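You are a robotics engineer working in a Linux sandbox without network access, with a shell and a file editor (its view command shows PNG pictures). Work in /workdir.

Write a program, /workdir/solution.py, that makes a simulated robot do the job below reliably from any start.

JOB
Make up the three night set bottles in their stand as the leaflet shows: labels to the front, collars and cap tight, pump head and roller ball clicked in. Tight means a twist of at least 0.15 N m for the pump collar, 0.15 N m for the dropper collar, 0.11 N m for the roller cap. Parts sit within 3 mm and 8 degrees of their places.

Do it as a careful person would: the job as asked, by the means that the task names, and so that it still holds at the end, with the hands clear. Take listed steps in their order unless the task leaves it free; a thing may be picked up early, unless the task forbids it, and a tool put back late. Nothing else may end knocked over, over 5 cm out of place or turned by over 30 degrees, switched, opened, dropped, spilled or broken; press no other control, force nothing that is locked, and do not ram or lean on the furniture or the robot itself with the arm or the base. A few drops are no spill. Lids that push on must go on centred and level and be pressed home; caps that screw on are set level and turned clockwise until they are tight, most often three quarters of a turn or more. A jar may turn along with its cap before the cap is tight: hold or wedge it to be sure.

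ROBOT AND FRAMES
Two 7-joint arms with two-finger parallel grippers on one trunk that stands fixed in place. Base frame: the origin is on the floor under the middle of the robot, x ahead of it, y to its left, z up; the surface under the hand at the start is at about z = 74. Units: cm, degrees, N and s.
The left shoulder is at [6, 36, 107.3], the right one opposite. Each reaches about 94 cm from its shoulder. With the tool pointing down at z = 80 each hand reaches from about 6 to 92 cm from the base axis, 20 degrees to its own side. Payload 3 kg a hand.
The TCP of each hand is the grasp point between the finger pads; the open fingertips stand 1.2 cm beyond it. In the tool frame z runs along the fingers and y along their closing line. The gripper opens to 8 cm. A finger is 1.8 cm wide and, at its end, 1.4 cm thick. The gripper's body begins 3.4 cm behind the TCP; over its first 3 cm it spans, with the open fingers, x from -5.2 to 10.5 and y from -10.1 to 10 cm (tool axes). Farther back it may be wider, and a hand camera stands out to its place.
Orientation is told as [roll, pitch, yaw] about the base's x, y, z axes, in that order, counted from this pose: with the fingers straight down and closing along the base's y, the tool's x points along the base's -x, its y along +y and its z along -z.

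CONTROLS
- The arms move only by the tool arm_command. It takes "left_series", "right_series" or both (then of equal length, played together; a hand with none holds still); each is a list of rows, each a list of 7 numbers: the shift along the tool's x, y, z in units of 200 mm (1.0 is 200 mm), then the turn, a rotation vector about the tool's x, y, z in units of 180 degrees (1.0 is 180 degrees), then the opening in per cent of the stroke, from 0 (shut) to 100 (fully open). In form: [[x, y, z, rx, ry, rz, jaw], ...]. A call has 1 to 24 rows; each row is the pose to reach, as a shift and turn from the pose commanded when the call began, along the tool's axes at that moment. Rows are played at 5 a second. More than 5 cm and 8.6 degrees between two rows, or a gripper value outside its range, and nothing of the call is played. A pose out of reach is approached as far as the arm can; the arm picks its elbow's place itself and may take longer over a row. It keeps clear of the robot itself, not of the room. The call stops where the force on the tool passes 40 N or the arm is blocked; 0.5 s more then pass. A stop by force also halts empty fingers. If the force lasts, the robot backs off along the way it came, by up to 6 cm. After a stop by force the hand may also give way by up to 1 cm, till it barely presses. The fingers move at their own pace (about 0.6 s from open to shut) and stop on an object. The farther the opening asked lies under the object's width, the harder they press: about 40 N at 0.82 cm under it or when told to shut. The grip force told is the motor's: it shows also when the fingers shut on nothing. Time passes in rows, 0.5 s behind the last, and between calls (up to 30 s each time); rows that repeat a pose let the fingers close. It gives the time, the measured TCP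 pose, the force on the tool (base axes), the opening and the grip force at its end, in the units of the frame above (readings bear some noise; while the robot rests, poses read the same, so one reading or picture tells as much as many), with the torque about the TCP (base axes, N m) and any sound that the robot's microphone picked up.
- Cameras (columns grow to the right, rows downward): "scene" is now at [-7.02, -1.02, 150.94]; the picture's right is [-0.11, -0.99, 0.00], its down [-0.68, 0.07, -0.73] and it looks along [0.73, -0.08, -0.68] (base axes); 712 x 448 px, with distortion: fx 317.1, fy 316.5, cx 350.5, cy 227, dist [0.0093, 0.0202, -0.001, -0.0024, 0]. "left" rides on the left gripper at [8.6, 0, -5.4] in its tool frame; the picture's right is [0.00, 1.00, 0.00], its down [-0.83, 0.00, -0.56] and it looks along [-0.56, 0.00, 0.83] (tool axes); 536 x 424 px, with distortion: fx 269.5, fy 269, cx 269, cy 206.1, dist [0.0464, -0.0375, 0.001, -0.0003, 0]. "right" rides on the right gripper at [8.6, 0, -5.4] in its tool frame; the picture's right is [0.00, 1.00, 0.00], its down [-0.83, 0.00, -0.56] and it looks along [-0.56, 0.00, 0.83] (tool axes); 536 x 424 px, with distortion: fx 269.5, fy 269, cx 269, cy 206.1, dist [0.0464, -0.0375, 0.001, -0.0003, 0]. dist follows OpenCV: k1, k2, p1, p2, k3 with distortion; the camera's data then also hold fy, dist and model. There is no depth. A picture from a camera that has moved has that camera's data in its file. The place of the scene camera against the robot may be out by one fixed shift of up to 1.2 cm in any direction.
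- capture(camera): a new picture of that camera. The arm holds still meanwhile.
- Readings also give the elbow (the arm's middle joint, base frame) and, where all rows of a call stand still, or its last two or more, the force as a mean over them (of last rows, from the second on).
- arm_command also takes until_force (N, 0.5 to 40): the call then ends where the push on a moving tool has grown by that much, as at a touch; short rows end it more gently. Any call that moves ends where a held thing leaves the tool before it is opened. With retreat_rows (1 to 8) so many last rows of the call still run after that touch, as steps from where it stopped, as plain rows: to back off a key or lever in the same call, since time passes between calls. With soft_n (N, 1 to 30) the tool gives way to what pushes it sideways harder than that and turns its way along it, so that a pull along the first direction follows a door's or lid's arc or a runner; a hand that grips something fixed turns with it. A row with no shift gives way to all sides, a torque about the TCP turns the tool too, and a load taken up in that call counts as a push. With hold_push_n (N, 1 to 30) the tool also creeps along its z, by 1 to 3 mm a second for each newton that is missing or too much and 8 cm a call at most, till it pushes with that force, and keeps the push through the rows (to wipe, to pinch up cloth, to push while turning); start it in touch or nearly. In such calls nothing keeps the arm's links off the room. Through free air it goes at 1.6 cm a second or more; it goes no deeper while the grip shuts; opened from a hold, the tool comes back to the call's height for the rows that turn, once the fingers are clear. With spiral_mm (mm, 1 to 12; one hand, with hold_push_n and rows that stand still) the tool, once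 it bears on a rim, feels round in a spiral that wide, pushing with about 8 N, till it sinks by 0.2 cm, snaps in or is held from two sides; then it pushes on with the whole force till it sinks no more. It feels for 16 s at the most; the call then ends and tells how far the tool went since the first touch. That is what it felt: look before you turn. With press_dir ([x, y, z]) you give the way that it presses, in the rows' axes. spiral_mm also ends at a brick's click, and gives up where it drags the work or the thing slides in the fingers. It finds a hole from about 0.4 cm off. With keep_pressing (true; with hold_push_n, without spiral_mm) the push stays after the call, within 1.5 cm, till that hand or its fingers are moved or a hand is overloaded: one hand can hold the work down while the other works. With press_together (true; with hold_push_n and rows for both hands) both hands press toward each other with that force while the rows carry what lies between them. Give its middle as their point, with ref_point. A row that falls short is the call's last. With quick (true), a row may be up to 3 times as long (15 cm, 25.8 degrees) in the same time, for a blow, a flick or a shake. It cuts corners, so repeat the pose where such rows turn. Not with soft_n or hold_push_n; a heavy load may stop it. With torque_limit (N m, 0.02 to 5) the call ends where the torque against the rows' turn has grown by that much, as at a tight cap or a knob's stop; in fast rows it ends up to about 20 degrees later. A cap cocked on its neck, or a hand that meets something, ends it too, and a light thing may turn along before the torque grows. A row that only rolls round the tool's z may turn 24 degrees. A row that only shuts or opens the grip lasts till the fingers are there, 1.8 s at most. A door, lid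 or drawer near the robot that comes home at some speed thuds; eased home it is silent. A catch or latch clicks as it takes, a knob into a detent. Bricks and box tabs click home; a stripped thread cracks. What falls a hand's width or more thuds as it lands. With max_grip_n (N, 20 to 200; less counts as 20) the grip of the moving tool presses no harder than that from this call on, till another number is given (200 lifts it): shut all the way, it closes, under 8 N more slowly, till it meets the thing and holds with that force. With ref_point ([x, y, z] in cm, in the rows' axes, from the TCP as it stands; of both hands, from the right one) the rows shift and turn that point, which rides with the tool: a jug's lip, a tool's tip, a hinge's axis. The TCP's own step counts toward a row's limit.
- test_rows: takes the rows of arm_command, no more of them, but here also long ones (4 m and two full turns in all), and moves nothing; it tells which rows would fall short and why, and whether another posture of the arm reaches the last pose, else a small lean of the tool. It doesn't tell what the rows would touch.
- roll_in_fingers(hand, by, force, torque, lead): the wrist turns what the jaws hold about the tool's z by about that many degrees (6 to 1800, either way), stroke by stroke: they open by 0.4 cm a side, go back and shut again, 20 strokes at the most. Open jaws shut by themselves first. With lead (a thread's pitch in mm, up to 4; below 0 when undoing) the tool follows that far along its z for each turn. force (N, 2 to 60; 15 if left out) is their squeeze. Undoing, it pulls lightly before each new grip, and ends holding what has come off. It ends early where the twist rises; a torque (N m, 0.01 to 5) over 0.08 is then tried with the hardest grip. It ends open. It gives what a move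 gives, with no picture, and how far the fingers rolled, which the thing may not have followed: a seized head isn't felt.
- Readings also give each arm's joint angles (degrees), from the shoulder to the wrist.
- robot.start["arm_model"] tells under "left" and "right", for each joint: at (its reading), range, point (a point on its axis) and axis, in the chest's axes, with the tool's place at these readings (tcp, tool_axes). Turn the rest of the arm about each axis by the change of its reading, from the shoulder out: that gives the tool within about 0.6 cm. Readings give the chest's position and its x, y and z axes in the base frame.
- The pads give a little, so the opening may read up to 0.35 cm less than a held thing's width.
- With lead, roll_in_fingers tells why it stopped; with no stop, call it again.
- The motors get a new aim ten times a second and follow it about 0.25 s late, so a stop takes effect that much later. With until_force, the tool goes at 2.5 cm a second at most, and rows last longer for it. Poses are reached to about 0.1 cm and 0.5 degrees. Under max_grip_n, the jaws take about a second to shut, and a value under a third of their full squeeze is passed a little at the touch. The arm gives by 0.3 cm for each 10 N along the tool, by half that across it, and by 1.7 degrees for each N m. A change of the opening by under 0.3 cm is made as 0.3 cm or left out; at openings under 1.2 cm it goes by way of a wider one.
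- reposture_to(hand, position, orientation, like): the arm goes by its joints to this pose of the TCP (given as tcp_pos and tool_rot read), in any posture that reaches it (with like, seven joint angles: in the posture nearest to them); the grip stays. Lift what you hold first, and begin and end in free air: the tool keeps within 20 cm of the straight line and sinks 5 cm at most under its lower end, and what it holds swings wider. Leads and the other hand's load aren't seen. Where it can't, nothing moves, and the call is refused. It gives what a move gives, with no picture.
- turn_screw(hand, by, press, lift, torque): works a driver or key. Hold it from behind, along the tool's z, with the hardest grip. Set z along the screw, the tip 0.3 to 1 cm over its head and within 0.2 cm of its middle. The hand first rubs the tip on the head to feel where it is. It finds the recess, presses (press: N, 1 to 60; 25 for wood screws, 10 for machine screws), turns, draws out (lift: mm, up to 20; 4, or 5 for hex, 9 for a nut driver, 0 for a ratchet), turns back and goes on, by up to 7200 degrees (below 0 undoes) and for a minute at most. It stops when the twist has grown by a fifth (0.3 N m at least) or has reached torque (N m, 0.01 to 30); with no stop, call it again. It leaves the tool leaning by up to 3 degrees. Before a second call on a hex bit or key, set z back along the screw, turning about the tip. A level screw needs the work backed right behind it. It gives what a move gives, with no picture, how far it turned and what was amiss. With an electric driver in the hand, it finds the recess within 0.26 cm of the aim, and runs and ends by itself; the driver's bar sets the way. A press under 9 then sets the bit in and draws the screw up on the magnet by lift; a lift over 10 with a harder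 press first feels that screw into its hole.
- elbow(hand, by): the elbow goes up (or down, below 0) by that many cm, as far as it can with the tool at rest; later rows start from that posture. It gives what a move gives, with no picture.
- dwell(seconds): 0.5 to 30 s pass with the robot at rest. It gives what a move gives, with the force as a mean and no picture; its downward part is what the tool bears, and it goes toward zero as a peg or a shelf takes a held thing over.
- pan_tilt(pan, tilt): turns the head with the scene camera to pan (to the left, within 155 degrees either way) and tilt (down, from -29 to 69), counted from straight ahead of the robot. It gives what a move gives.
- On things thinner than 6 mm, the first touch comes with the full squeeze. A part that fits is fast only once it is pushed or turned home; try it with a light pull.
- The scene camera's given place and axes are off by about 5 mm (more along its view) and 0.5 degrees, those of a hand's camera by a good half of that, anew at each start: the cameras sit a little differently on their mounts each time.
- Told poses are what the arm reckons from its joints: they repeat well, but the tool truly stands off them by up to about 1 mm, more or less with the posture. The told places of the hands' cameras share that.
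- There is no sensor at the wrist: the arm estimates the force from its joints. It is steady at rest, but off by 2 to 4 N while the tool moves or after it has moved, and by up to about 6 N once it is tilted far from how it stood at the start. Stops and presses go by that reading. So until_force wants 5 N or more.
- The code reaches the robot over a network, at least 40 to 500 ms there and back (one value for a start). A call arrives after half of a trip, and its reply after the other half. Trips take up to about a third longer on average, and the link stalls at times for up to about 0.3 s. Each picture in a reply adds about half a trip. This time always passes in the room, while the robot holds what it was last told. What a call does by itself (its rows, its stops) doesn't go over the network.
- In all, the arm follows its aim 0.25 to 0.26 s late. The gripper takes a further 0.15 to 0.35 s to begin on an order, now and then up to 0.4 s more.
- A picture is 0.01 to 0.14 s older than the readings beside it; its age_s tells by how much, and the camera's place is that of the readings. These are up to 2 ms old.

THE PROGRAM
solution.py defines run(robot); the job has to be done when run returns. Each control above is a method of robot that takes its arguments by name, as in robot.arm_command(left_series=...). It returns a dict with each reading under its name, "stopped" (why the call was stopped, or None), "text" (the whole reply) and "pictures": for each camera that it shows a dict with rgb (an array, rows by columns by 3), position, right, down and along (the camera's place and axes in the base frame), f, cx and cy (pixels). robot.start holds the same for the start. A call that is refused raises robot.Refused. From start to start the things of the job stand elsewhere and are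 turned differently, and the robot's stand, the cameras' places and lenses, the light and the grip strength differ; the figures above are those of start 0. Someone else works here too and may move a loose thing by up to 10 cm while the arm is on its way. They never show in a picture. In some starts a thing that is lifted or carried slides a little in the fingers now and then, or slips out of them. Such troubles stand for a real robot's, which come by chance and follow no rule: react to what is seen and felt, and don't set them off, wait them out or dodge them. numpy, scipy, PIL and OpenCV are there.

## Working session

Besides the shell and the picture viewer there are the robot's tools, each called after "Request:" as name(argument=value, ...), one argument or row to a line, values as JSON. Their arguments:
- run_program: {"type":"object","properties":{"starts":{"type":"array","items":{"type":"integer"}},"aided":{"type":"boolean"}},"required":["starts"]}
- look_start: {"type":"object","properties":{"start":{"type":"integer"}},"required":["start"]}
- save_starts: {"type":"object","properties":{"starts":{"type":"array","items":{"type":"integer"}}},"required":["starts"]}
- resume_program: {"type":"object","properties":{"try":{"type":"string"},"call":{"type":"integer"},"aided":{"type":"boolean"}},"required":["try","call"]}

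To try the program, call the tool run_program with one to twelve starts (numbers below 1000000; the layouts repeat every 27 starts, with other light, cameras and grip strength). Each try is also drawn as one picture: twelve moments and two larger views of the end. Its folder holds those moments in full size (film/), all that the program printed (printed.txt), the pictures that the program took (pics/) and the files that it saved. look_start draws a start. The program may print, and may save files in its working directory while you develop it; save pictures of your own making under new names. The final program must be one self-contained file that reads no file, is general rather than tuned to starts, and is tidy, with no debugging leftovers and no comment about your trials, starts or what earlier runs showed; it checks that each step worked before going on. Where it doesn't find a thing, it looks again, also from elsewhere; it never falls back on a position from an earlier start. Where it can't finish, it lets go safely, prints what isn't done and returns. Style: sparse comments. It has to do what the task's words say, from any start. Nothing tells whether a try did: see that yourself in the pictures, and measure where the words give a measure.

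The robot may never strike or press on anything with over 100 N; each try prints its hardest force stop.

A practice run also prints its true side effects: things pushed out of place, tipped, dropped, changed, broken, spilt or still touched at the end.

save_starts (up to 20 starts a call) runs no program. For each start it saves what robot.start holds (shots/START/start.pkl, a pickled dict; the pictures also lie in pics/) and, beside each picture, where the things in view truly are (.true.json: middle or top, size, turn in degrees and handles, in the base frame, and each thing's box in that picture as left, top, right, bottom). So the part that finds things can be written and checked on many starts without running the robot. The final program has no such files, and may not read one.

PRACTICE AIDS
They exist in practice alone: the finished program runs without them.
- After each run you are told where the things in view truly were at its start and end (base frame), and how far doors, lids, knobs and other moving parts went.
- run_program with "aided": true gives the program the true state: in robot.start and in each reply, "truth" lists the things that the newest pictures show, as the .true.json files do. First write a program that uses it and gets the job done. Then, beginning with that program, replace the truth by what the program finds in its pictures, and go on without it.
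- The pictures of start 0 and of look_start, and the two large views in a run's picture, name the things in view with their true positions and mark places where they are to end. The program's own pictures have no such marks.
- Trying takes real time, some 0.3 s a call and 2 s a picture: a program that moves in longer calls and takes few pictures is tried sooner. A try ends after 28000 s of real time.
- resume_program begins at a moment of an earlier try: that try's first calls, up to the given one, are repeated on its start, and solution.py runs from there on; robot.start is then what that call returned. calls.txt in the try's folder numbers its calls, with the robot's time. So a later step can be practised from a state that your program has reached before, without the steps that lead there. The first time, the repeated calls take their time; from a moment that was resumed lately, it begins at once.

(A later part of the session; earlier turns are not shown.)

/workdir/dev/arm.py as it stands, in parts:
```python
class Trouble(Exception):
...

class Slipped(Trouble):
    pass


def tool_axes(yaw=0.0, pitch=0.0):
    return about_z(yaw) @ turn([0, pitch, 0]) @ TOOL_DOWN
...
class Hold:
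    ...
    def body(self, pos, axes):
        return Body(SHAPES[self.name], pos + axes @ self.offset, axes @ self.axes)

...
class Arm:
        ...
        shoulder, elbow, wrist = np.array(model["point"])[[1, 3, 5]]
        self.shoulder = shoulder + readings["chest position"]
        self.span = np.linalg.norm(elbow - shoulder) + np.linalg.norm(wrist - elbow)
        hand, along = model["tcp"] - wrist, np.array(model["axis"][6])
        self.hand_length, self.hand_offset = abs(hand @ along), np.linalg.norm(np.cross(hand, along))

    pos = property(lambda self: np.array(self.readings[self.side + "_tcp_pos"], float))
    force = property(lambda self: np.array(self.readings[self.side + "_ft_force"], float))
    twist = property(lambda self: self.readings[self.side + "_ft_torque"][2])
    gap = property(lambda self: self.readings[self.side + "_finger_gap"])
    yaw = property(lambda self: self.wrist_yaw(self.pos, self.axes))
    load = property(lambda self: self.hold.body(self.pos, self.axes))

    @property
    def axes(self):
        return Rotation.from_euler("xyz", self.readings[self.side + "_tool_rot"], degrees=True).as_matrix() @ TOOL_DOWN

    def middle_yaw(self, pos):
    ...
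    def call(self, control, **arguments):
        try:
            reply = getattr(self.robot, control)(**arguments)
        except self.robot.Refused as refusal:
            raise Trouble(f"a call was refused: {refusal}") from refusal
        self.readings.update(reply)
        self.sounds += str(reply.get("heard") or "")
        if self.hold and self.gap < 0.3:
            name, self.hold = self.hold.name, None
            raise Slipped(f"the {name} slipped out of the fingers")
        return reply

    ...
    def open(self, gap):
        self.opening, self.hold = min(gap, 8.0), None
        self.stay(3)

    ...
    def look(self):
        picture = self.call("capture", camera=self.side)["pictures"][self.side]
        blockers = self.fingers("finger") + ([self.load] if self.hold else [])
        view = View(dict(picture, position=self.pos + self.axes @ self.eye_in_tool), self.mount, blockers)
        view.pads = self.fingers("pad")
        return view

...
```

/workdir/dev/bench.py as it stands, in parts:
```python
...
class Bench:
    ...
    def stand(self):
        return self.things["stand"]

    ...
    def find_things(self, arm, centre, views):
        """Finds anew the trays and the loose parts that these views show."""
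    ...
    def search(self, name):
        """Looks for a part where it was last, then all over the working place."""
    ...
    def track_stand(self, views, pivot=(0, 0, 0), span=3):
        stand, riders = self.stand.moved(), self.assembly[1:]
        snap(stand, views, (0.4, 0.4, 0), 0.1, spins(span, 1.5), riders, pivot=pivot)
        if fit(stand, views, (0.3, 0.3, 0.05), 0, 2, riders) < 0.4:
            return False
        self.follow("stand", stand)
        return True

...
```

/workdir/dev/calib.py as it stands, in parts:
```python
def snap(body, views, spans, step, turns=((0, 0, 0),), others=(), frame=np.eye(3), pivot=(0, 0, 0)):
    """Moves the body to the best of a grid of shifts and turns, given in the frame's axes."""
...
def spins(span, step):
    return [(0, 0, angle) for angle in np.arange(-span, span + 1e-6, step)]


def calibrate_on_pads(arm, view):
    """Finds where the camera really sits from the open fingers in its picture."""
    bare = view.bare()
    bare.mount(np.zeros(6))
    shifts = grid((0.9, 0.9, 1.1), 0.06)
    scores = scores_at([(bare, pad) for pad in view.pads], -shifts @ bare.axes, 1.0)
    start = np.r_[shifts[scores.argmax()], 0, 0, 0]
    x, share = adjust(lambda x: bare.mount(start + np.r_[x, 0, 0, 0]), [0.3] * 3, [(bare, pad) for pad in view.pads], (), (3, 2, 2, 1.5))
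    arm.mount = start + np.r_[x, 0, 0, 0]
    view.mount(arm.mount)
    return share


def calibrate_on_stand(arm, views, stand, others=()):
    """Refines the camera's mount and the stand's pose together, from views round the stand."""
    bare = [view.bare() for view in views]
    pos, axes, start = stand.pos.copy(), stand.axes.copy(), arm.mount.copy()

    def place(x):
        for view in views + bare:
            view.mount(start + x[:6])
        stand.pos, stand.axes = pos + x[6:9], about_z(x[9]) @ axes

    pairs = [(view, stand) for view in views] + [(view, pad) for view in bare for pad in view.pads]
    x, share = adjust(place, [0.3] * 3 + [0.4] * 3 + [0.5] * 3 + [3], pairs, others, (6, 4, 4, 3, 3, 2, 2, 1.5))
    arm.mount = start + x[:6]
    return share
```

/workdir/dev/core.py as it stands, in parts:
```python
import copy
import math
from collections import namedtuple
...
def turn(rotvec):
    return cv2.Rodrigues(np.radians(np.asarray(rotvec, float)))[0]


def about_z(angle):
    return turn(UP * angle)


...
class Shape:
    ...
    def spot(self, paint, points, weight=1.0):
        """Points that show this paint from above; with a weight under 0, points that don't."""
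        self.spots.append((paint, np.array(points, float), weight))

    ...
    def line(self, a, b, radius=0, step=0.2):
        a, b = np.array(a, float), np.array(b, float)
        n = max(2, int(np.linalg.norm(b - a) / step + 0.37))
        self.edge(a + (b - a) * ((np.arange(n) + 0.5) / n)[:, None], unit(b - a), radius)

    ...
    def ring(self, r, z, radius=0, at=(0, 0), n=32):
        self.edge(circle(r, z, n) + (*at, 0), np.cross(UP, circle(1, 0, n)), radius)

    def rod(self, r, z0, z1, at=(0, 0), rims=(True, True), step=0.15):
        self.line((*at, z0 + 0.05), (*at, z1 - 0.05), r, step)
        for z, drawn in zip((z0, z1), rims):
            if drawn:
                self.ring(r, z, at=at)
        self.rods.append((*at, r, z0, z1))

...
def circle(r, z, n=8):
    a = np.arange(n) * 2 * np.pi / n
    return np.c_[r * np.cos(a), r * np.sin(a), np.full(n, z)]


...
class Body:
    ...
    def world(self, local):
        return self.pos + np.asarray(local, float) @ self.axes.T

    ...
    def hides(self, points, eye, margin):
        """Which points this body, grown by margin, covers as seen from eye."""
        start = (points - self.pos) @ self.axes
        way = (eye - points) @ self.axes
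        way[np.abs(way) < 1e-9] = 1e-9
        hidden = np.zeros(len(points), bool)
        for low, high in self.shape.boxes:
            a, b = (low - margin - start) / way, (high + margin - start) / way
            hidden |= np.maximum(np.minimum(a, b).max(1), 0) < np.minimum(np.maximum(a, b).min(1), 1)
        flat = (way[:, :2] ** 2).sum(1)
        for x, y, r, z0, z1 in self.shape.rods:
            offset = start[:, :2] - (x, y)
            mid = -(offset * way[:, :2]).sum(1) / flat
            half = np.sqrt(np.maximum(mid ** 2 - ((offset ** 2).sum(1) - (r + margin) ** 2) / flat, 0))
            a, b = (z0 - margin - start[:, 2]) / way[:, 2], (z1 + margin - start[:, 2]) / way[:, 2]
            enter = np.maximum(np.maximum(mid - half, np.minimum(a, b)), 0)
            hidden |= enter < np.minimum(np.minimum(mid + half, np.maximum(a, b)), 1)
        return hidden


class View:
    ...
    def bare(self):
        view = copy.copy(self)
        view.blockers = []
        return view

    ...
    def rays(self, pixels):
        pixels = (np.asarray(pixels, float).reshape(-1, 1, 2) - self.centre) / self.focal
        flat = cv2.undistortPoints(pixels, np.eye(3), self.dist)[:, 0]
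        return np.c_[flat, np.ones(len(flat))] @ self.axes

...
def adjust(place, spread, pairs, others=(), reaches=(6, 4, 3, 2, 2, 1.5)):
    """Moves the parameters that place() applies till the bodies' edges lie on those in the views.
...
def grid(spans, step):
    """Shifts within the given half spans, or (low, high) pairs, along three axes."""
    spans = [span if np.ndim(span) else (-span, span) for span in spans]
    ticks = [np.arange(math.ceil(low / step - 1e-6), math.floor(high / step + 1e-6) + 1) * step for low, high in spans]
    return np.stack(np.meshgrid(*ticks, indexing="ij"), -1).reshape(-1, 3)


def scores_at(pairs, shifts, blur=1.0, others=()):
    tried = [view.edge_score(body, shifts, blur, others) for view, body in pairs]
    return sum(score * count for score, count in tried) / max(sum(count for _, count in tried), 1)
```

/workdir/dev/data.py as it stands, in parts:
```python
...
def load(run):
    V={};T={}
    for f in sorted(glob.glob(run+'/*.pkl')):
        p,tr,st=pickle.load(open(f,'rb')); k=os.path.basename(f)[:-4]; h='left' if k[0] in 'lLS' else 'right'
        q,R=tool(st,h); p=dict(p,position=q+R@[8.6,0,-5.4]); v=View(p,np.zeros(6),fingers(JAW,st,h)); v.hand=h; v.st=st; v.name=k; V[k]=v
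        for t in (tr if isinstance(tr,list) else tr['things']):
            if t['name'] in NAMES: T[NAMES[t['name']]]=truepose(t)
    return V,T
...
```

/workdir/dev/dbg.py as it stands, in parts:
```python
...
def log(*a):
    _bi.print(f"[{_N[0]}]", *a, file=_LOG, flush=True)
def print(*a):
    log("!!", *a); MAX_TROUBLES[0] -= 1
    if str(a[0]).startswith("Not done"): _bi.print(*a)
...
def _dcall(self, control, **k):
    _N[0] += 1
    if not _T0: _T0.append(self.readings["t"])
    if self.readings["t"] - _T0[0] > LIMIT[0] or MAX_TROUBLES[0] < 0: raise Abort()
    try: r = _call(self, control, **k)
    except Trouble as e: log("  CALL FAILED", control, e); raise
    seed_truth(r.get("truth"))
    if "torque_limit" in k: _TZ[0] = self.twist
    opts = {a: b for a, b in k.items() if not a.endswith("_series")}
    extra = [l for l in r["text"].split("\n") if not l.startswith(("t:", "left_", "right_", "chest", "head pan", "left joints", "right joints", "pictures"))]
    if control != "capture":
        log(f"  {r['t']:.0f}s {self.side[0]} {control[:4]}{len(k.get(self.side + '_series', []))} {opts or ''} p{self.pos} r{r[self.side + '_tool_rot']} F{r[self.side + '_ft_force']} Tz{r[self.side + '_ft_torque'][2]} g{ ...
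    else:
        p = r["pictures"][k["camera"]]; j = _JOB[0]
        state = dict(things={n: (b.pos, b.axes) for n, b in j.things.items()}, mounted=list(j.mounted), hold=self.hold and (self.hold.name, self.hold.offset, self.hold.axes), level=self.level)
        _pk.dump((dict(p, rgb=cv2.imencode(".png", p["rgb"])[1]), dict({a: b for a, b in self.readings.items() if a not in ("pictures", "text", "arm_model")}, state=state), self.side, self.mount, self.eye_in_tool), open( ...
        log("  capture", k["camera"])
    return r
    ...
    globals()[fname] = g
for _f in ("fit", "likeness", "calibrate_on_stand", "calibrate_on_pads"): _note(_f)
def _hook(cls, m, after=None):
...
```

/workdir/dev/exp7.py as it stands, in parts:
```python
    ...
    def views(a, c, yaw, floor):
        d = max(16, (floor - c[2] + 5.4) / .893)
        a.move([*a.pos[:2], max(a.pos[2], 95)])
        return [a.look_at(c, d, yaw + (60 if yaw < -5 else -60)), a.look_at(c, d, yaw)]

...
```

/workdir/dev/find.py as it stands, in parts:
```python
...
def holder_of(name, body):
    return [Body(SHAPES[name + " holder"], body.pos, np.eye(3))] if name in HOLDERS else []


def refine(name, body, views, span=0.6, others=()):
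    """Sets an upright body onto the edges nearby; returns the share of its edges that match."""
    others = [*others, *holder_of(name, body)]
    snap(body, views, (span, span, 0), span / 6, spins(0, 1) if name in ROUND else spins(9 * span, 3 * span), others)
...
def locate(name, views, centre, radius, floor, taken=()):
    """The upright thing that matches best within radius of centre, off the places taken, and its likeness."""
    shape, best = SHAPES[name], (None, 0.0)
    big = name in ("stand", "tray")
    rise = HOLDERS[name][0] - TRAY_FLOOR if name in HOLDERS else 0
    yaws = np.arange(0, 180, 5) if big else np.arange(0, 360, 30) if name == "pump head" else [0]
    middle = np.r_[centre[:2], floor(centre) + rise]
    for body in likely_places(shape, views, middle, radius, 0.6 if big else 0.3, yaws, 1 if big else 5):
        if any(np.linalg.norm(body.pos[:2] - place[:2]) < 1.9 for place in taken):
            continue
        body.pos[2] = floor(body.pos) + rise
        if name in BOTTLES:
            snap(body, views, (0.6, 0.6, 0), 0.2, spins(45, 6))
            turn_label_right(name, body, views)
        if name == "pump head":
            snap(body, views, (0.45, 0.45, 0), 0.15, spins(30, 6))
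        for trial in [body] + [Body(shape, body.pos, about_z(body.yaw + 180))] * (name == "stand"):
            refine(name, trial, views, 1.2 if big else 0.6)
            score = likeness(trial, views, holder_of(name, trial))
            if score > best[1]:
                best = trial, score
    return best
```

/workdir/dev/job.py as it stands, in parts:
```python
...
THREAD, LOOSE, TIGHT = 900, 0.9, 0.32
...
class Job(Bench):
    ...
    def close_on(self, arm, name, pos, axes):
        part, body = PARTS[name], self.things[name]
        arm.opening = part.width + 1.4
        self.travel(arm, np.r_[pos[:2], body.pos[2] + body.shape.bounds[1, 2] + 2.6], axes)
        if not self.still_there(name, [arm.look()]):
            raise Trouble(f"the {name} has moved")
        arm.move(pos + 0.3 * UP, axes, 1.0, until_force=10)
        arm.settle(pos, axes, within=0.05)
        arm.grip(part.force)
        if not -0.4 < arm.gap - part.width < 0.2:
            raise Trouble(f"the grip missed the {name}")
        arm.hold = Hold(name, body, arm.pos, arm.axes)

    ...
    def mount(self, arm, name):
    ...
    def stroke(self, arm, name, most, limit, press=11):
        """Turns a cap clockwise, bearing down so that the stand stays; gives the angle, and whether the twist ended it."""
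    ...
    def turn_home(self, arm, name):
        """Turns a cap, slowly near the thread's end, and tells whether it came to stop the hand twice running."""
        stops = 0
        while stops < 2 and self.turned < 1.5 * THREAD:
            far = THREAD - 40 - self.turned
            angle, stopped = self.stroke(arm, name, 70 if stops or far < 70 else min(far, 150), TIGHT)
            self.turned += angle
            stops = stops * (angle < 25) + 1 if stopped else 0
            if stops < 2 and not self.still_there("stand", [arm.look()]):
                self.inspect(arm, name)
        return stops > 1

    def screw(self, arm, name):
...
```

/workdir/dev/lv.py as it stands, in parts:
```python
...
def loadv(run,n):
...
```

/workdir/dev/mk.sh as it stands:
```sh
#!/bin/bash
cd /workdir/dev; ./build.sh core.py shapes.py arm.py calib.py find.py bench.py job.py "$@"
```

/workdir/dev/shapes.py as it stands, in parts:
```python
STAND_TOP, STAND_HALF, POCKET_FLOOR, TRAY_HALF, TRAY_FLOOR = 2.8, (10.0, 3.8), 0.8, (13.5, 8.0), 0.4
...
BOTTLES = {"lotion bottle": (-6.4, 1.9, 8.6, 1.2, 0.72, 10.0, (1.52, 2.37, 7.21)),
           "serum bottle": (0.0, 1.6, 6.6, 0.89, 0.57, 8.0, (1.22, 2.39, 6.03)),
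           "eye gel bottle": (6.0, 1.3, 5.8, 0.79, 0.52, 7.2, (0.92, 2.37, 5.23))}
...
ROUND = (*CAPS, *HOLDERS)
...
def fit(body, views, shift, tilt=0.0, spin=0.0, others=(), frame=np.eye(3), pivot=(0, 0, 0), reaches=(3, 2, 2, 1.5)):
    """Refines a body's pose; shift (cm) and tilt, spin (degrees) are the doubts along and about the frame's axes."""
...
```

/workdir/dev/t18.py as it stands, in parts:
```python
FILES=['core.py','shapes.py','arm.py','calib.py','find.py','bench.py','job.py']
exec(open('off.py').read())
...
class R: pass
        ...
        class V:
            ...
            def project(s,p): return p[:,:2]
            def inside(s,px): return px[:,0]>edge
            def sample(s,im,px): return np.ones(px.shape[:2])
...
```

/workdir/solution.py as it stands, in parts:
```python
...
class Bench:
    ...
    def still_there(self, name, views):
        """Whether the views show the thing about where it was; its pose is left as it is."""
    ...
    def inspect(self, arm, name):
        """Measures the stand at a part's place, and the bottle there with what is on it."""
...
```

```bash
cd /workdir; cat > dev/s6.py <<'E'
import re,glob,pickle
N={'stand':'bottle stand','pipette':'dropper pipette'}
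tot=0
for d in sorted(glob.glob('/workdir/runs/0[5-9]*_start*')):
    try: L=open(d+'/log.txt').read().split('\n')
    except: continue
    tot+=any('== survey' in l for l in L[:3])
    for i,l in enumerate(L):
        m=re.match(r'\[(\d+)\] !! the (.*) slipped out',l)
        if not m: continue
        n=int(m[1]); P=[re.search(r'(\d+)s .* p(\[.*?\])',x) for x in L[:i]]; P=[p for p in P if p][-2:]
        A=next((p for p in (re.search(r'(\d+)s .* p(\[.*?\])',x) for x in L[i:]) if p),None)
        after=None
        for f in sorted(glob.glob(d+'/v*.pkl')):
            if n<int(f[-8:-4])<n+25:
                t=pickle.load(open(f,'rb'))[1].get('truth') or []; t=t if isinstance(t,list) else t['things']
                after=next(((x['centre'],x['tilt']) for x in t if x['name']==N.get(m[2],m[2])),after)
        print(d[14:],m[2],*[p[1]+p[2] for p in P],'->',A and A[1]+A[2],after)
print(tot)
E
python3 dev/s6.py | cut -c1-200; grep -B12 -A2 -m1 '!!' runs/088_start54/log.txt | cut -c1-170; tail -14 runs/088_start54/log.txt | grep stem
```

```text
068_start16 serum bottle 243[70.29  1.18 80.94] 244[70.27  1.18 81.83] -> 247[70.34  1.18 90.52] ([77.8, 28.0, 83.2], 1)
068_start16 serum bottle 703[77.98 27.87 80.48] 704[77.92 27.89 81.41] -> 707[77.88 27.95 90.29] ([70.4, 1.2, 83.7], 1)
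080_start3 eye gel bottle 207[76.01 23.99 79.47] 208[75.96 24.   80.43] -> 211[76.05 24.03 87.37] ([72.4, -1.9, 83.4], 0)
089_start69 stand 85[74.02  7.52 76.38] 86[73.97  7.47 77.18] -> 88[71.17  6.61 79.97] ([71.3, 3.5, 78.8], 0)
089_start70 stand 87[72.08  3.32 76.28] 88[72.09  3.28 77.34] -> 91[70.04  4.35 79.65] ([70.1, 1.2, 78.7], 0)
089_start73 stand 94[75.07 -3.44 78.34] 95[70.13 -2.22 79.78] -> 98[70.14 -2.22 79.78] ([70.0, 1.0, 78.8], 0)
089_start75 pipette 890[ 84.26 -41.68  82.36] 892[ 84.26 -41.69  82.31] -> 896[ 84.25 -41.6   87.85] ([67.0, -4.5, 90.4], 0)
089_start76 stand 108[75.06 -6.85 76.44] 109[74.95 -6.86 77.1 ] -> 113[65.49 -6.07 79.64] ([63.1, -8.6, 79.0], 1)
091_start85 stand 107[73.77 -2.95 76.45] 108[73.77 -3.   77.03] -> 112[66.97 -1.85 80.2 ] ([65.8, -5.2, 78.7], 0)
091_start88 serum bottle 198[ 81.24 -30.2   81.44] 199[ 81.27 -30.18  83.46] -> 202[ 75.81 -21.12  84.43] ([79.5, -26.8, 78.4], 0)
58
[272]   410s l arm_24 {'until_force': 6} p[67.2   0.44 92.2 ] r[0.1, 3.5, -6.2] F[0.0, 1.2, 0.9] Tz-0.19 g1.1/26.8 stopped in row 7 (left hand): the force on the tool cha
[273]   capture left
[273] -- check_load pump stem False [67.18  0.44 90.42] e[ 0.38 -0.26  0.02] tilt 0.1/6 fit[0.4]
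[274]   411s l arm_1  p[67.32  0.55 92.7 ] r[0.0, 3.5, -6.2] F[-1.0, 0.0, 0.8] Tz-0.18 g1.1/27.1
[275]   412s l arm_2  p[67.5   0.52 92.44] r[0.0, 3.5, -6.2] F[-1.9, 0.2, 1.4] Tz-0.12 g1.1/26.9
[276]   413s l arm_2  p[67.42  0.53 92.41] r[0.0, 3.5, -6.2] F[-1.4, 0.8, 2.0] Tz-0.19 g1.1/26.7
[277]   414s l arm_16 {'until_force': 6} p[67.51  0.5  92.11] r[0.0, 3.5, -6.2] F[-0.6, 0.7, 2.2] Tz-0.1 g1.1/26.7 stopped in row 4 (left hand): the force on the tool cha
[278]   415s l arm_1  p[67.44  0.54 92.31] r[0.0, 3.5, -6.2] F[-0.7, 2.3, 1.1] Tz-0.12 g1.1/27.1
[279]   417s l arm_24 {'until_force': 6} p[67.51  0.54 92.09] r[0.0, 3.5, -6.2] F[0.1, 1.0, 2.2] Tz-0.05 g1.1/27.2 stopped in row 8 (left hand): the force on the tool cha
[280]   capture left
[280] -- check_load pump stem False [67.49  0.54 90.31] e[ 0.39 -0.26  0.01] tilt 0.1/6 fit[0.4]
[280] -- FAILED lower {}
[280] !! the pump stem doesn't go in
[280] == let_go
[281]   420s l arm_8  p[ 67.38   0.58 100.8 ] r[0.0, 3.5, -6.2] F[-1.4, -1.4, 0.5] Tz-0.14 g1.1/26.9
  pump stem [71.2, 30.3, 75.2] y-92.0 t83 
```

```bash
cd /workdir; grep -n -- '\] --\|\] ==\|!!' runs/088_start54/log.txt | sed -n '/fit_part pump stem/,$p' | head -14 | cut -c1-210; awk '/fit_part pump stem/{f=1} f&&/measure pump stem/{g=1} g{print; if(++n>18) exit}' runs/088_start54/log.txt | cut -c1-170; diff <(sed -n '/def check_load/,/def hover/p' dev/old/job_088.py) <(sed -n '/def check_load/,/def hover/p' dev/job.py)
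```

```text
215:[149] == fit_part pump stem
220:[153] -- track_stand True [66.49 -5.75 74.01] e[-0.01  0.05  0.01] eyaw -0.3 tilt 0.0/0 fit[0.64]
221:[153] -- inspect pump stem lotion  [67.19  0.57 74.76] e[-0.01 -0.03 -0.04] eyaw -0.5 tilt 0.2/0 fit[0.7]
226:[157] -- measure pump stem [76.39 29.97 82.48] e[-0.01 -0.03  0.08] tilt 0.0/0 fit[0.65] like[0.42]
229:[159] -- still_there pump stem True fit[0.66]
238:[167] -- pick pump stem left yaw 0 pitch 0 gap 1.07
242:[170] -- check_load pump stem True [67.21  0.66 95.33] e[ 0.11 -0.04  0.13] tilt 3.5/0 fit[0.61]
243:[170] -- still_there stand True fit[0.63]
251:[177] -- check_load pump stem False [67.33  0.57 90.43] e[ 0.33 -0.13  0.03] tilt 0.1/4 fit[0.49]
258:[183] -- check_load pump stem False [67.31  0.6  90.46] e[ 0.31 -0.1   0.06] tilt 0.1/5 fit[0.47]
268:[192] -- check_load pump stem False [67.3   0.48 90.46] e[ 0.3  -0.22  0.06] tilt 0.2/5 fit[0.34]
278:[201] -- check_load pump stem False [67.31  0.57 90.38] e[ 0.31 -0.23  0.08] tilt 0.3/5 fit[0.38]
291:[213] -- check_load pump stem False [67.08  0.6  90.46] e[ 0.28 -0.2   0.06] tilt 0.3/5 fit[0.33]
299:[220] -- check_load pump stem False [67.41  0.57 90.44] e[ 0.31 -0.13  0.04] tilt 0.4/5 fit[0.34]
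[157] -- measure pump stem [76.39 29.97 82.48] e[-0.01 -0.03  0.08] tilt 0.0/0 fit[0.65] like[0.42]
[158]   289s l arm_3  p[76.34 30.   87.68] r[0.1, 0.2, 0.0] F[-0.1, 1.5, 0.1] Tz-0.05 g2.61/0.0
[159]   capture left
[159] -- still_there pump stem True fit[0.66]
[160]   291s l arm_5 {'until_force': 10} p[76.41 29.91 84.21] r[0.0, 0.2, 0.1] F[0.3, 0.2, -0.9] Tz0.02 g2.61/0.0
[161]   292s l arm_2  p[76.42 29.92 84.03] r[0.0, 0.2, 0.1] F[-0.4, -0.6, -1.3] Tz0.0 g2.61/0.1
[162]   293s l arm_2  p[76.43 30.02 83.94] r[0.0, 0.2, 0.1] F[0.7, -0.3, -0.9] Tz-0.01 g2.61/0.0
[163]   294s l arm_2  p[76.34 30.03 83.98] r[0.0, 0.2, 0.1] F[-0.6, 0.5, -0.6] Tz-0.07 g2.61/0.0
[164]   295s l arm_2  p[76.41 29.9  84.05] r[0.0, 0.2, 0.1] F[-0.4, 1.7, 0.5] Tz-0.12 g2.61/0.0
[165]   296s l arm_2  p[76.38 29.94 83.97] r[0.0, 0.2, 0.1] F[-0.2, 1.1, 1.8] Tz0.02 g2.61/0.0
[166]   298s l arm_4 {'max_grip_n': 30} p[76.39 29.94 83.98] r[0.0, 0.2, 0.1] F[-0.1, 1.1, 2.1] Tz0.02 g1.07/26.8
[167]   300s l arm_8  p[76.38 30.03 92.77] r[0.1, 0.2, 0.1] F[0.4, 1.0, 2.3] Tz-0.04 g1.07/27.1
[167] -- pick pump stem left yaw 0 pitch 0 gap 1.07
[168]   301s l arm_1  p[76.36 29.97 93.75] r[0.0, 0.2, 0.2] F[1.3, -0.3, 0.4] Tz-0.11 g1.07/26.7
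[169]   304s l arm_14  p[67.11  0.67 97.11] r[0.1, -0.1, -6.2] F[0.2, 0.1, 1.0] Tz-0.12 g1.1/27.2
[170]   capture left
[170] -- check_load pump stem True [67.21  0.66 95.33] e[ 0.11 -0.04  0.13] tilt 3.5/0 fit[0.61]
[170] -- still_there stand True fit[0.63]
[171]   306s l arm_3  p[67.27  0.47 94.85] r[0.0, 3.5, -6.2] F[-1.1, 1.9, 1.0] Tz-0.01 g1.1/27.1
2,10c2,8
<         """Notes it if the held thing has slid in the fingers, and tells whether it has."""
<         body, frame = arm.load, tool_axes(arm.yaw)
<         pivot = (arm.pos - body.pos) @ body.axes
<         snap(body, [view], (0, 0, (-0.3, 1.8)), 0.06, [(0, angle, 0) for angle in (-6, -3, 0, 3, 6)], frame=frame, pivot=pivot)
<         fit(body, [view], (0.03, 0.03, 0.2), (0.3, 3), 0.3, frame=frame, pivot=pivot)
<         slid = abs(body.world(pivot)[2] - arm.pos[2]) > 0.25
<         if slid:
<             arm.hold = Hold(arm.hold.name, body, arm.pos, arm.axes)
<         return slid
---
>         """Notes it if the held thing has slid down in the fingers."""
>         body = arm.load
>         snap(body, [view], (0, 0, (-1.8, 0.3)), 0.06)
>         fit(body, [view], (0.02, 0.02, 0.2))
>         slide = arm.load.pos[2] - body.pos[2]
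>         if slide > 0.18:
>             arm.hold = Hold(arm.hold.name, arm.load.moved(-slide * UP), arm.pos, arm.axes)
```

```bash
cd /workdir/dev; cp job.py old/job_091.py; python3 - <<'E'
def sub(f,a,b):
    s=open(f).read(); assert s.count(a)==1,(f,a,s.count(a)); open(f,'w').write(s.replace(a,b))
sub('job.py','''        """Turns a cap, slowly near the thread's end, and tells whether it came to stop the hand twice running."""
        stops = 0
        while stops < 2 and self.turned < 1.5 * THREAD:
            far = THREAD - 40 - self.turned
            angle, stopped = self.stroke(arm, name, 70 if stops or far < 70 else min(far, 150), TIGHT)
            self.turned += angle
            stops = stops * (angle < 25) + 1 if stopped else 0
            if stops < 2 and not self.still_there("stand", [arm.look()]):
                self.inspect(arm, name)
        return stops > 1
''','''        """Turns a cap, slowly near the thread's end, and tells whether it came to stop the hand stroke after stroke.

        The twist is only an estimate, so it takes more stops to count before the thread can have run out."""
        stops = 0
        while self.turned < 1.5 * THREAD:
            far = THREAD - 40 - self.turned
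            angle, stopped = self.stroke(arm, name, 70 if stops or far < 70 else min(far, 150), TIGHT)
            self.turned += angle
            stops = stops * (angle < 25) + 1 if stopped else 0
            if stops >= (2 if self.turned > THREAD else 4):
                return True
            if not self.still_there("stand", [arm.look()]):
                self.inspect(arm, name)
        return False
''')
sub('arm.py','''class Slipped(Trouble):
    pass


''','')
sub('arm.py','raise Slipped(','raise Trouble(')
sub('arm.py','''    twist = property(lambda self: self.readings[self.side + "_ft_torque"][2])
''','')
sub('dbg.py','_TZ[0] = self.twist','_TZ[0] = self.readings[self.side + "_ft_torque"][2]')
sub('core.py','import copy\n','''"""Makes up the three night set bottles in their stand, in the leaflet's order.

Things are found by their colours and measured by fitting their edges in the hand cameras' pictures."""
import copy
''')
E
python3 t33.py | tail -7; ./mk.sh; cd ..; python3 -m pyflakes solution.py 2>&1 | head; python3 - <<'E'
import ast,re,collections
s=open('/workdir/solution.py').read(); t=ast.parse(s)
names=[n.name for n in ast.walk(t) if isinstance(n,(ast.FunctionDef,ast.ClassDef))]+[x.id for n in t.body if isinstance(n,ast.Assign) for x in ast.walk(n.targets[0]) if isinstance(x,ast.Name)]+[n.attr for n in ast.walk(t) if isinstance(n,ast.Attribute) and isinstance(n.ctx,ast.Store)]
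print('once only:',[n for n in set(names) if len(re.findall(r'\b'+n+r'\b',s))<2])
for f in ast.walk(t):
    if isinstance(f,ast.FunctionDef):
        used={n.id for n in ast.walk(f) if isinstance(n,ast.Name) and isinstance(n.ctx,ast.Load)}
        un=[a.arg for a in f.args.args if a.arg not in used and a.arg!='self']+[n.id for n in ast.walk(f) if isinstance(n,ast.Name) and isinstance(n.ctx,ast.Store) and n.id not in used and n.id!='_']
        if un: print(f.name,un)
L=s.split('\n'); print(len(L),max(map(len,L)),[i+1 for i,l in enumerate(L) if len(l)>132])
print([l.strip() for l in L if re.search(r'truth|open\(["\']|pickle|debug|print\(',l)])
E
grep -n '#' solution.py | cut -c1-170
```

```text
  stroke pump collar (150, 0.32) 150.0 False
  stroke pump collar (150, 0.32) 150.0 False
  stroke pump collar (150, 0.32) 150.0 False
  stroke pump collar (np.float64(140.0), 0.32) 140.0 False
  stroke pump collar (70, 0.32) 43.0 True
  stroke pump collar (70, 0.32) 3.0 True
ok 227
python3.13: No module named pyflakes
once only: ['on_level']
1513 137 [394, 430, 706, 819, 1299]
['print(trouble)', 'print(trouble)', 'print("Not done:", ", ".join(open_parts) or "turning the nozzle to the front")', 'print(trouble)']
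17:# Colours as log(R/G), log(B/G): the table's wood as a camera sees it, the others against that wood, with their spreads.
352:# pocket's place along the stand, half width, shoulder, neck radius, bore radius, height, label (half width, foot, top)
356:# outer radius, height, radius of the hole
358:# parts that stand in a holder: its height over the table and its radius
361:# In the leaflet's order: what each part goes on and how high it sits there, how far over that seat it meets it and
362:# a light touch may leave it, and the height, width and force of the grip on it.
376:# The hand in its tool frame: a finger, counted from its pad's face, and the body with its bracket and camera.
1098:# the height of the grip over a cap's seat while turning: the cap's top has to stay between the pads
1100:# how far a thread turns, how high a loose cap or stem stands, and the twist that counts as tight, with a margin
```

```bash
cd /workdir; grep -n 'rays\|on_level\|at=\|pivot\|frame\|track_stand(\|refine(\|calibrate_on_\|most=\|most)\|floor\b' solution.py | cut -c1-175; sed -n '394p;430p;706p;819p;1299p' solution.py
```

```text
45:    """Edges and opaque solids of a thing, in its own frame.
83:    def ring(self, r, z, radius=0, at=(0, 0), n=32):
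86:    def rod(self, r, z0, z1, at=(0, 0), rims=(True, True), step=0.15):
90:                self.ring(r, z, at=at)
208:    def rays(self, pixels):
213:    def on_level(self, pixels, z):
214:        rays = self.rays(pixels)
215:        return self.eye + rays * ((z - self.eye[2]) / np.minimum(rays[:, 2:], -1e-3))
268:    def edge_score(self, body, shifts, blur=1.0, others=(), most=160):
278:        some = np.unique(np.linspace(0, count - 1, most).astype(int))
342:    ticks = [np.arange(math.ceil(low / step - 1e-6), math.floor(high / step + 1e-6) + 1) * step for low, high in spans]
376:# The hand in its tool frame: a finger, counted from its pad's face, and the body with its bracket and camera.
476:def fit(body, views, shift, tilt=0.0, spin=0.0, others=(), frame=np.eye(3), pivot=(0, 0, 0), reaches=(3, 2, 2, 1.5)):
477:    """Refines a body's pose; shift (cm) and tilt, spin (degrees) are the doubts along and about the frame's axes."""
478:    point, axes = body.world(pivot), body.axes.copy()
481:        body.axes = turn(frame @ x[3:]) @ axes
482:        body.pos = point + frame @ x[:3] - body.axes @ pivot
501:    """How a gripped thing sits in the tool's frame."""
661:    def __init__(self, bodies, floor):
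663:        self.floor = floor
677:        return min(np.min(distance, initial=3.0), 10 * (lowest - self.floor))
680:def snap(body, views, spans, step, turns=((0, 0, 0),), others=(), frame=np.eye(3), pivot=(0, 0, 0)):
681:    """Moves the body to the best of a grid of shifts and turns, given in the frame's axes."""
682:    point, shifts, best = body.world(pivot), grid(spans, step) @ frame.T, (-1, None, None)
686:        axes = turn(frame @ spin) @ body.axes
687:        trial = Body(body.shape, point - axes @ pivot, axes)
699:def calibrate_on_pads(arm, view):
712:def calibrate_on_stand(arm, views, stand, others=()):
774:def refine(name, body, views, span=0.6, others=()):
781:def locate(name, views, centre, radius, floor, taken=()):
787:    middle = np.r_[centre[:2], floor(centre) + rise]
791:        body.pos[2] = floor(body.pos) + rise
798:            refine(name, trial, views, 1.2 if big else 0.6)
867:    def obstacles(self, arm, but=None, at=None):
942:            calibrate_on_pads(arm, views[0])
954:            trays = likely_places(SHAPES["tray"], [view], middle, 55, 1.5, yaws, 2)
955:            bodies = sorted(trays, key=lambda tray: -tray.pos[1]) + likely_places(SHAPES["stand"], [view], middle, 45, 1.0, yaws, 1)
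959:        raise Trouble("the stand and the trays aren't in sight")
975:            if calibrate_on_stand(arm, views, self.stand) > 0.55:
986:        """Finds anew the trays and the loose parts that these views show."""
1034:        refine(name, body, views)
1039:    def track_stand(self, views, pivot=(0, 0, 0), span=3):
1041:        snap(stand, views, (0.4, 0.4, 0), 0.1, spins(span, 1.5), riders, pivot=pivot)
1054:            if self.track_stand(views):
1067:        trays = [self.things[name] for name in TRAYS]
1068:        outline = np.vstack([tray.world(tray.shape.points) for tray in trays])
1077:            covered = np.any([thing.hides(points, view.eye, 0.8) for thing in (self.stand, *trays, *view.blockers)], 0)
1413:        obstacles, yaws = self.obstacles(arm, at=pos), arm.middle_yaw(pos) + np.arange(-135, 136, 5)
    s.spot("white", [(x, y, STAND_TOP) for x in along for y in (-6, 6)] + [(x, y, STAND_TOP) for x in (-12, 12) for y in (-2, 0, 2)], -1)
        s.spot(paint, circle((radius + hole) / 2, height, 12) if hole else np.vstack([circle(0.3, height, 6), circle(0.95, height)]))
    x, share = adjust(lambda x: bare.mount(start + np.r_[x, 0, 0, 0]), [0.3] * 3, [(bare, pad) for pad in view.pads], (), (3, 2, 2, 1.5))
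    """The ways to hold a thing from above, each with its drawback: from any side that suits, upright or leaning, deep or shallow."""
        snap(body, views, (0.2, 0.2, (-0.3, 2.4)), 0.1, spins(0 if name in ROUND else 9 if name in BOTTLES else 24, 3), self.assembly)
```

```bash
cd /workdir/dev; mkdir -p old/091; cp core.py shapes.py arm.py calib.py find.py bench.py job.py old/091/; cp ../solution.py /tmp/before.py; python3 - <<'E'
def sub(f,a,b):
    s=open(f).read(); assert s.count(a)==1,(f,a,s.count(a)); open(f,'w').write(s.replace(a,b))
def cut(f,a,b,new=''):
    s=open(f).read(); i=s.index(a); j=s.index(b,i); open(f,'w').write(s[:i]+new+s[j:])
cut('core.py','    def rays(','    def inside(')
sub('core.py','def ring(self, r, z, radius=0, at=(0, 0), n=32):','def ring(self, r, z, radius=0, n=32):')
sub('core.py','circle(r, z, n) + (*at, 0), np.cross','circle(r, z, n), np.cross')
sub('core.py','def rod(self, r, z0, z1, at=(0, 0), rims=(True, True), step=0.15):','def rod(self, r, z0, z1, rims=(True, True)):')
sub('core.py','self.line((*at, z0 + 0.05), (*at, z1 - 0.05), r, step)','self.line((0, 0, z0 + 0.05), (0, 0, z1 - 0.05), r, 0.15)')
sub('core.py','self.ring(r, z, at=at)','self.ring(r, z)')
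sub('core.py','self.rods.append((*at, r, z0, z1))','self.rods.append((r, z0, z1))')
sub('core.py','''        flat = (way[:, :2] ** 2).sum(1)
        for x, y, r, z0, z1 in self.shape.rods:
            offset = start[:, :2] - (x, y)
            mid = -(offset * way[:, :2]).sum(1) / flat
            half = np.sqrt(np.maximum(mid ** 2 - ((offset ** 2).sum(1) - (r + margin) ** 2) / flat, 0))
''','''        flat = (way[:, :2] ** 2).sum(1)
        mid = -(start[:, :2] * way[:, :2]).sum(1) / flat
        for r, z0, z1 in self.shape.rods:
            half = np.sqrt(np.maximum(mid ** 2 - ((start[:, :2] ** 2).sum(1) - (r + margin) ** 2) / flat, 0))
''')
sub('core.py','others=(), most=160):','others=()):')
sub('core.py','count - 1, most)','count - 1, 160)')
sub('shapes.py','''    s.spot("white", [(x, y, STAND_TOP) for x in along for y in (-6, 6)] + [(x, y, STAND_TOP) for x in (-12, 12) for y in (-2, 0, 2)], -1)''','''    s.spot("white", [(x, y, STAND_TOP) for x in along for y in (-6, 6)]
           + [(x, y, STAND_TOP) for x in (-12, 12) for y in (-2, 0, 2)], -1)''')
sub('shapes.py','''        s.spot(paint, circle((radius + hole) / 2, height, 12) if hole else np.vstack([circle(0.3, height, 6), circle(0.95, height)]))''','''        s.spot(paint, circle((radius + hole) / 2, height, 12) if hole
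               else np.vstack([circle(0.3, height, 6), circle(0.95, height)]))''')
import os
F='arm.py' if 'def fit(' in open('arm.py').read() else 'shapes.py'
sub(F,'frame=np.eye(3), pivot=(0, 0, 0), reaches','frame=np.eye(3), reaches')
sub(F,'point, axes = body.world(pivot), body.axes.copy()','pos, axes = body.pos.copy(), body.axes.copy()')
sub(F,'''        body.axes = turn(frame @ x[3:]) @ axes
        body.pos = point + frame @ x[:3] - body.axes @ pivot
''','''        body.pos, body.axes = pos + frame @ x[:3], turn(frame @ x[3:]) @ axes
''')
cut('calib.py','def snap(','def calibrate_on_pads','''def snap(body, views, spans, step, spins=(0,), others=()):
    """Moves the body to the best of a grid of shifts and of turns about the vertical."""
    shifts, best = grid(spans, step), (-1, None, None)
    pixel = np.linalg.norm(body.pos - views[0].eye) / views[0].focal[0]
    blur = float(np.clip(round(step / pixel) / 2, 1, 4))
    for spin in spins:
        trial = Body(body.shape, body.pos, about_z(spin) @ body.axes)
        scores = scores_at([(view, trial) for view in views], shifts, blur, [other for other in others if other is not body])
        if scores.max() > best[0]:
            best = scores.max(), trial.pos + shifts[scores.argmax()], trial.axes
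    _, body.pos, body.axes = best


def angles(span, step):
    return np.arange(-span, span + 1e-6, step)


''')
sub('calib.py','''    x, share = adjust(lambda x: bare.mount(start + np.r_[x, 0, 0, 0]), [0.3] * 3, [(bare, pad) for pad in view.pads], (), (3, 2, 2, 1.5))
    arm.mount = start + np.r_[x, 0, 0, 0]
    view.mount(arm.mount)
    return share
''','''    x, _ = adjust(lambda x: bare.mount(start + np.r_[x, 0, 0, 0]), [0.3] * 3, pairs, (), (3, 2, 2, 1.5))
    arm.mount = start + np.r_[x, 0, 0, 0]
''')
sub('calib.py','''    shifts = grid((0.9, 0.9, 1.1), 0.06)
    scores = scores_at([(bare, pad) for pad in view.pads], -shifts''','''    shifts, pairs = grid((0.9, 0.9, 1.1), 0.06), [(bare, pad) for pad in view.pads]
    scores = scores_at(pairs, -shifts''')
sub('calib.py','def calibrate_on_stand(arm, views, stand, others=()):','def calibrate_on_stand(arm, views, stand):')
sub('calib.py','pairs, others, (6, 4','pairs, (), (6, 4')
sub('find.py','''def refine(name, body, views, span=0.6, others=()):
    """Sets an upright body onto the edges nearby; returns the share of its edges that match."""
    others = [*others, *holder_of(name, body)]
    snap(body, views, (span, span, 0), span / 6, spins(0, 1) if name in ROUND else spins(9 * span, 3 * span), others)
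    return fit(body, views, (0.3, 0.3, 0.05), 0, 0 if name in ROUND else 3, others)''','''def refine(name, body, views, span=0.6):
    """Sets an upright body onto the edges nearby."""
    others = holder_of(name, body)
    snap(body, views, (span, span, 0), span / 6, (0,) if name in ROUND else angles(9 * span, 3 * span), others)
    fit(body, views, (0.3, 0.3, 0.05), 0, 0 if name in ROUND else 3, others)''')
sub('find.py','spins(45, 6)','angles(45, 6)'); sub('find.py','spins(30, 6)','angles(30, 6)')
sub('bench.py','def track_stand(self, views, pivot=(0, 0, 0), span=3):','def track_stand(self, views):')
sub('bench.py','spins(span, 1.5), riders, pivot=pivot)','angles(3, 1.5), riders)')
sub('bench.py','''"""The ways to hold a thing from above, each with its drawback: from any side that suits, upright or leaning, deep or shallow."""''','''"""The ways to hold a thing from above, upright or leaning, deep or shallow, each with its drawback."""''')
sub('job.py','''        snap(body, views, (0.2, 0.2, (-0.3, 2.4)), 0.1, spins(0 if name in ROUND else 9 if name in BOTTLES else 24, 3), self.assembly)''','''        spins = angles(0 if name in ROUND else 9 if name in BOTTLES else 24, 3)
        snap(body, views, (0.2, 0.2, (-0.3, 2.4)), 0.1, spins, self.assembly)''')
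sub('dbg.py','"calibrate_on_stand", "calibrate_on_pads")','"calibrate_on_stand")')
E
./mk.sh; grep -n 'spins(\|pivot' ../solution.py
cat > replay.py <<'E'
# replays the recorded pictures of a run's calls through two builds and compares the vision results
import sys,pickle,glob,re,numpy as np,cv2
def load(p):
    g={}; exec(open(p).read(),g); return g
def trial(g,run):
    from lv import loadv
    start=pickle.load(open('/workdir/shots/0/start.pkl','rb')); out=[]
    class R: pass
    r=R(); r.start=start; j=g['Job'](r)
    def view(n):
        p,st,side,m,eye=loadv(run,n); a=j.arms[side=='right']; a.readings.update(st); a.mount=m; a.eye_in_tool=eye; s=st['state']; a.level=s['level']
        a.hold=None; a.call=lambda *x,**k:{'pictures':{side:p}}
        j.things={k:g['Body'](g['SHAPES'][k.split()[-1] if k.endswith('tray') else k],*q) for k,q in s['things'].items()}; j.mounted=list(s['mounted'])
        return a,a.look()
    caps=[]
    for l in open(run+'/log.txt'):
        m=re.match(r'\[(\d+)\]   capture (left|right)',l)
        if m: caps.append(int(m[1]))
        m=re.match(r'\[\d+\] -- (sits|measure) (.*?) (True|False|\[)',l)
        if m:
            (a,v1),(a,v2)=view(caps[-2]),view(caps[-1]); V=[v1,v2]
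            j.see=lambda *x,it=iter(V*9):next(it)
            out.append(float(bool(getattr(j,m[1])(a,m[2])))); out+=[*j.things[m[2]].pos,j.things[m[2]].yaw,*j.stand.pos]
        if '-- calibrate ' in l:
            V=[view(n)[1] for n in caps[-3:]]; a=view(caps[-1])[0]; out.append(g['calibrate_on_stand'](a,V,j.stand)); out+=list(a.mount)
            a,v=view(caps[-6]); g['calibrate_on_pads'](a,v); out+=list(a.mount)
            V=[view(n)[1] for n in caps[-6:-3]]; a=view(caps[-1])[0]; [v.mount(a.mount) for v in V]; j.scores={k:0 for k in j.things}; j.find_things(a,j.things[a.side+' tray'].pos,V)
            out+=[x for b in j.things.values() for x in (*b.pos,b.yaw)]
    return np.array(out)
A,B=(trial(load(p),'/workdir/runs/091_start80') for p in sys.argv[1:])
print(len(A),len(B),np.abs(A-B).max())
E
python3 replay.py /tmp/before.py ../solution.py; python3 t33.py | tail -2; python3 t18.py 7 21 | cut -c1-200
```

```text
330 330 0.0
  stroke pump collar (70, 0.32) 3.0 True
ok 227
7 [ 80. -10.] -9.7 -> [-13.   3.] 2.5 r 1.0 0/0 |l0.9 -77/0>-90 |r0.5 80/-12>90 ASIDE [75.843  7.554 74.4  ] 0.6 -13/-12 |l0.8 -90/0>-90 |l1.0 -1/0>0 |l1.0 -1/0>0 S150 |l0.8 -111/0>-180 |r0.5 -5/0>-45
21 [81.9 -8.4] -13.5 -> [-15.   4.] 4.1 r 0.7 70/0 |l0.9 -84/0>-90 |r0.5 80/-12>90 |l0.3 -110/0>-90 |l0.7 7/0>-0 |l1.0 7/0>-0 S150 |l0.9 62/0>-0 |r0.9 -5/0>-45 |r0.8 -5/0>60 S100 |r0.9 10/0>-30 |r1.0 
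4.966766595840454
```

```bash
cd /workdir; cp solution.py dev/old/sol_092_clean.py; tail -3 runs/091_start80/calls.txt | cut -c1-300; grep -c 'dbg\|_LOG' solution.py
```

```text
741 1274.7 s arm_command
742 1274.8 s capture
743 1280.4 s arm_command
0
```

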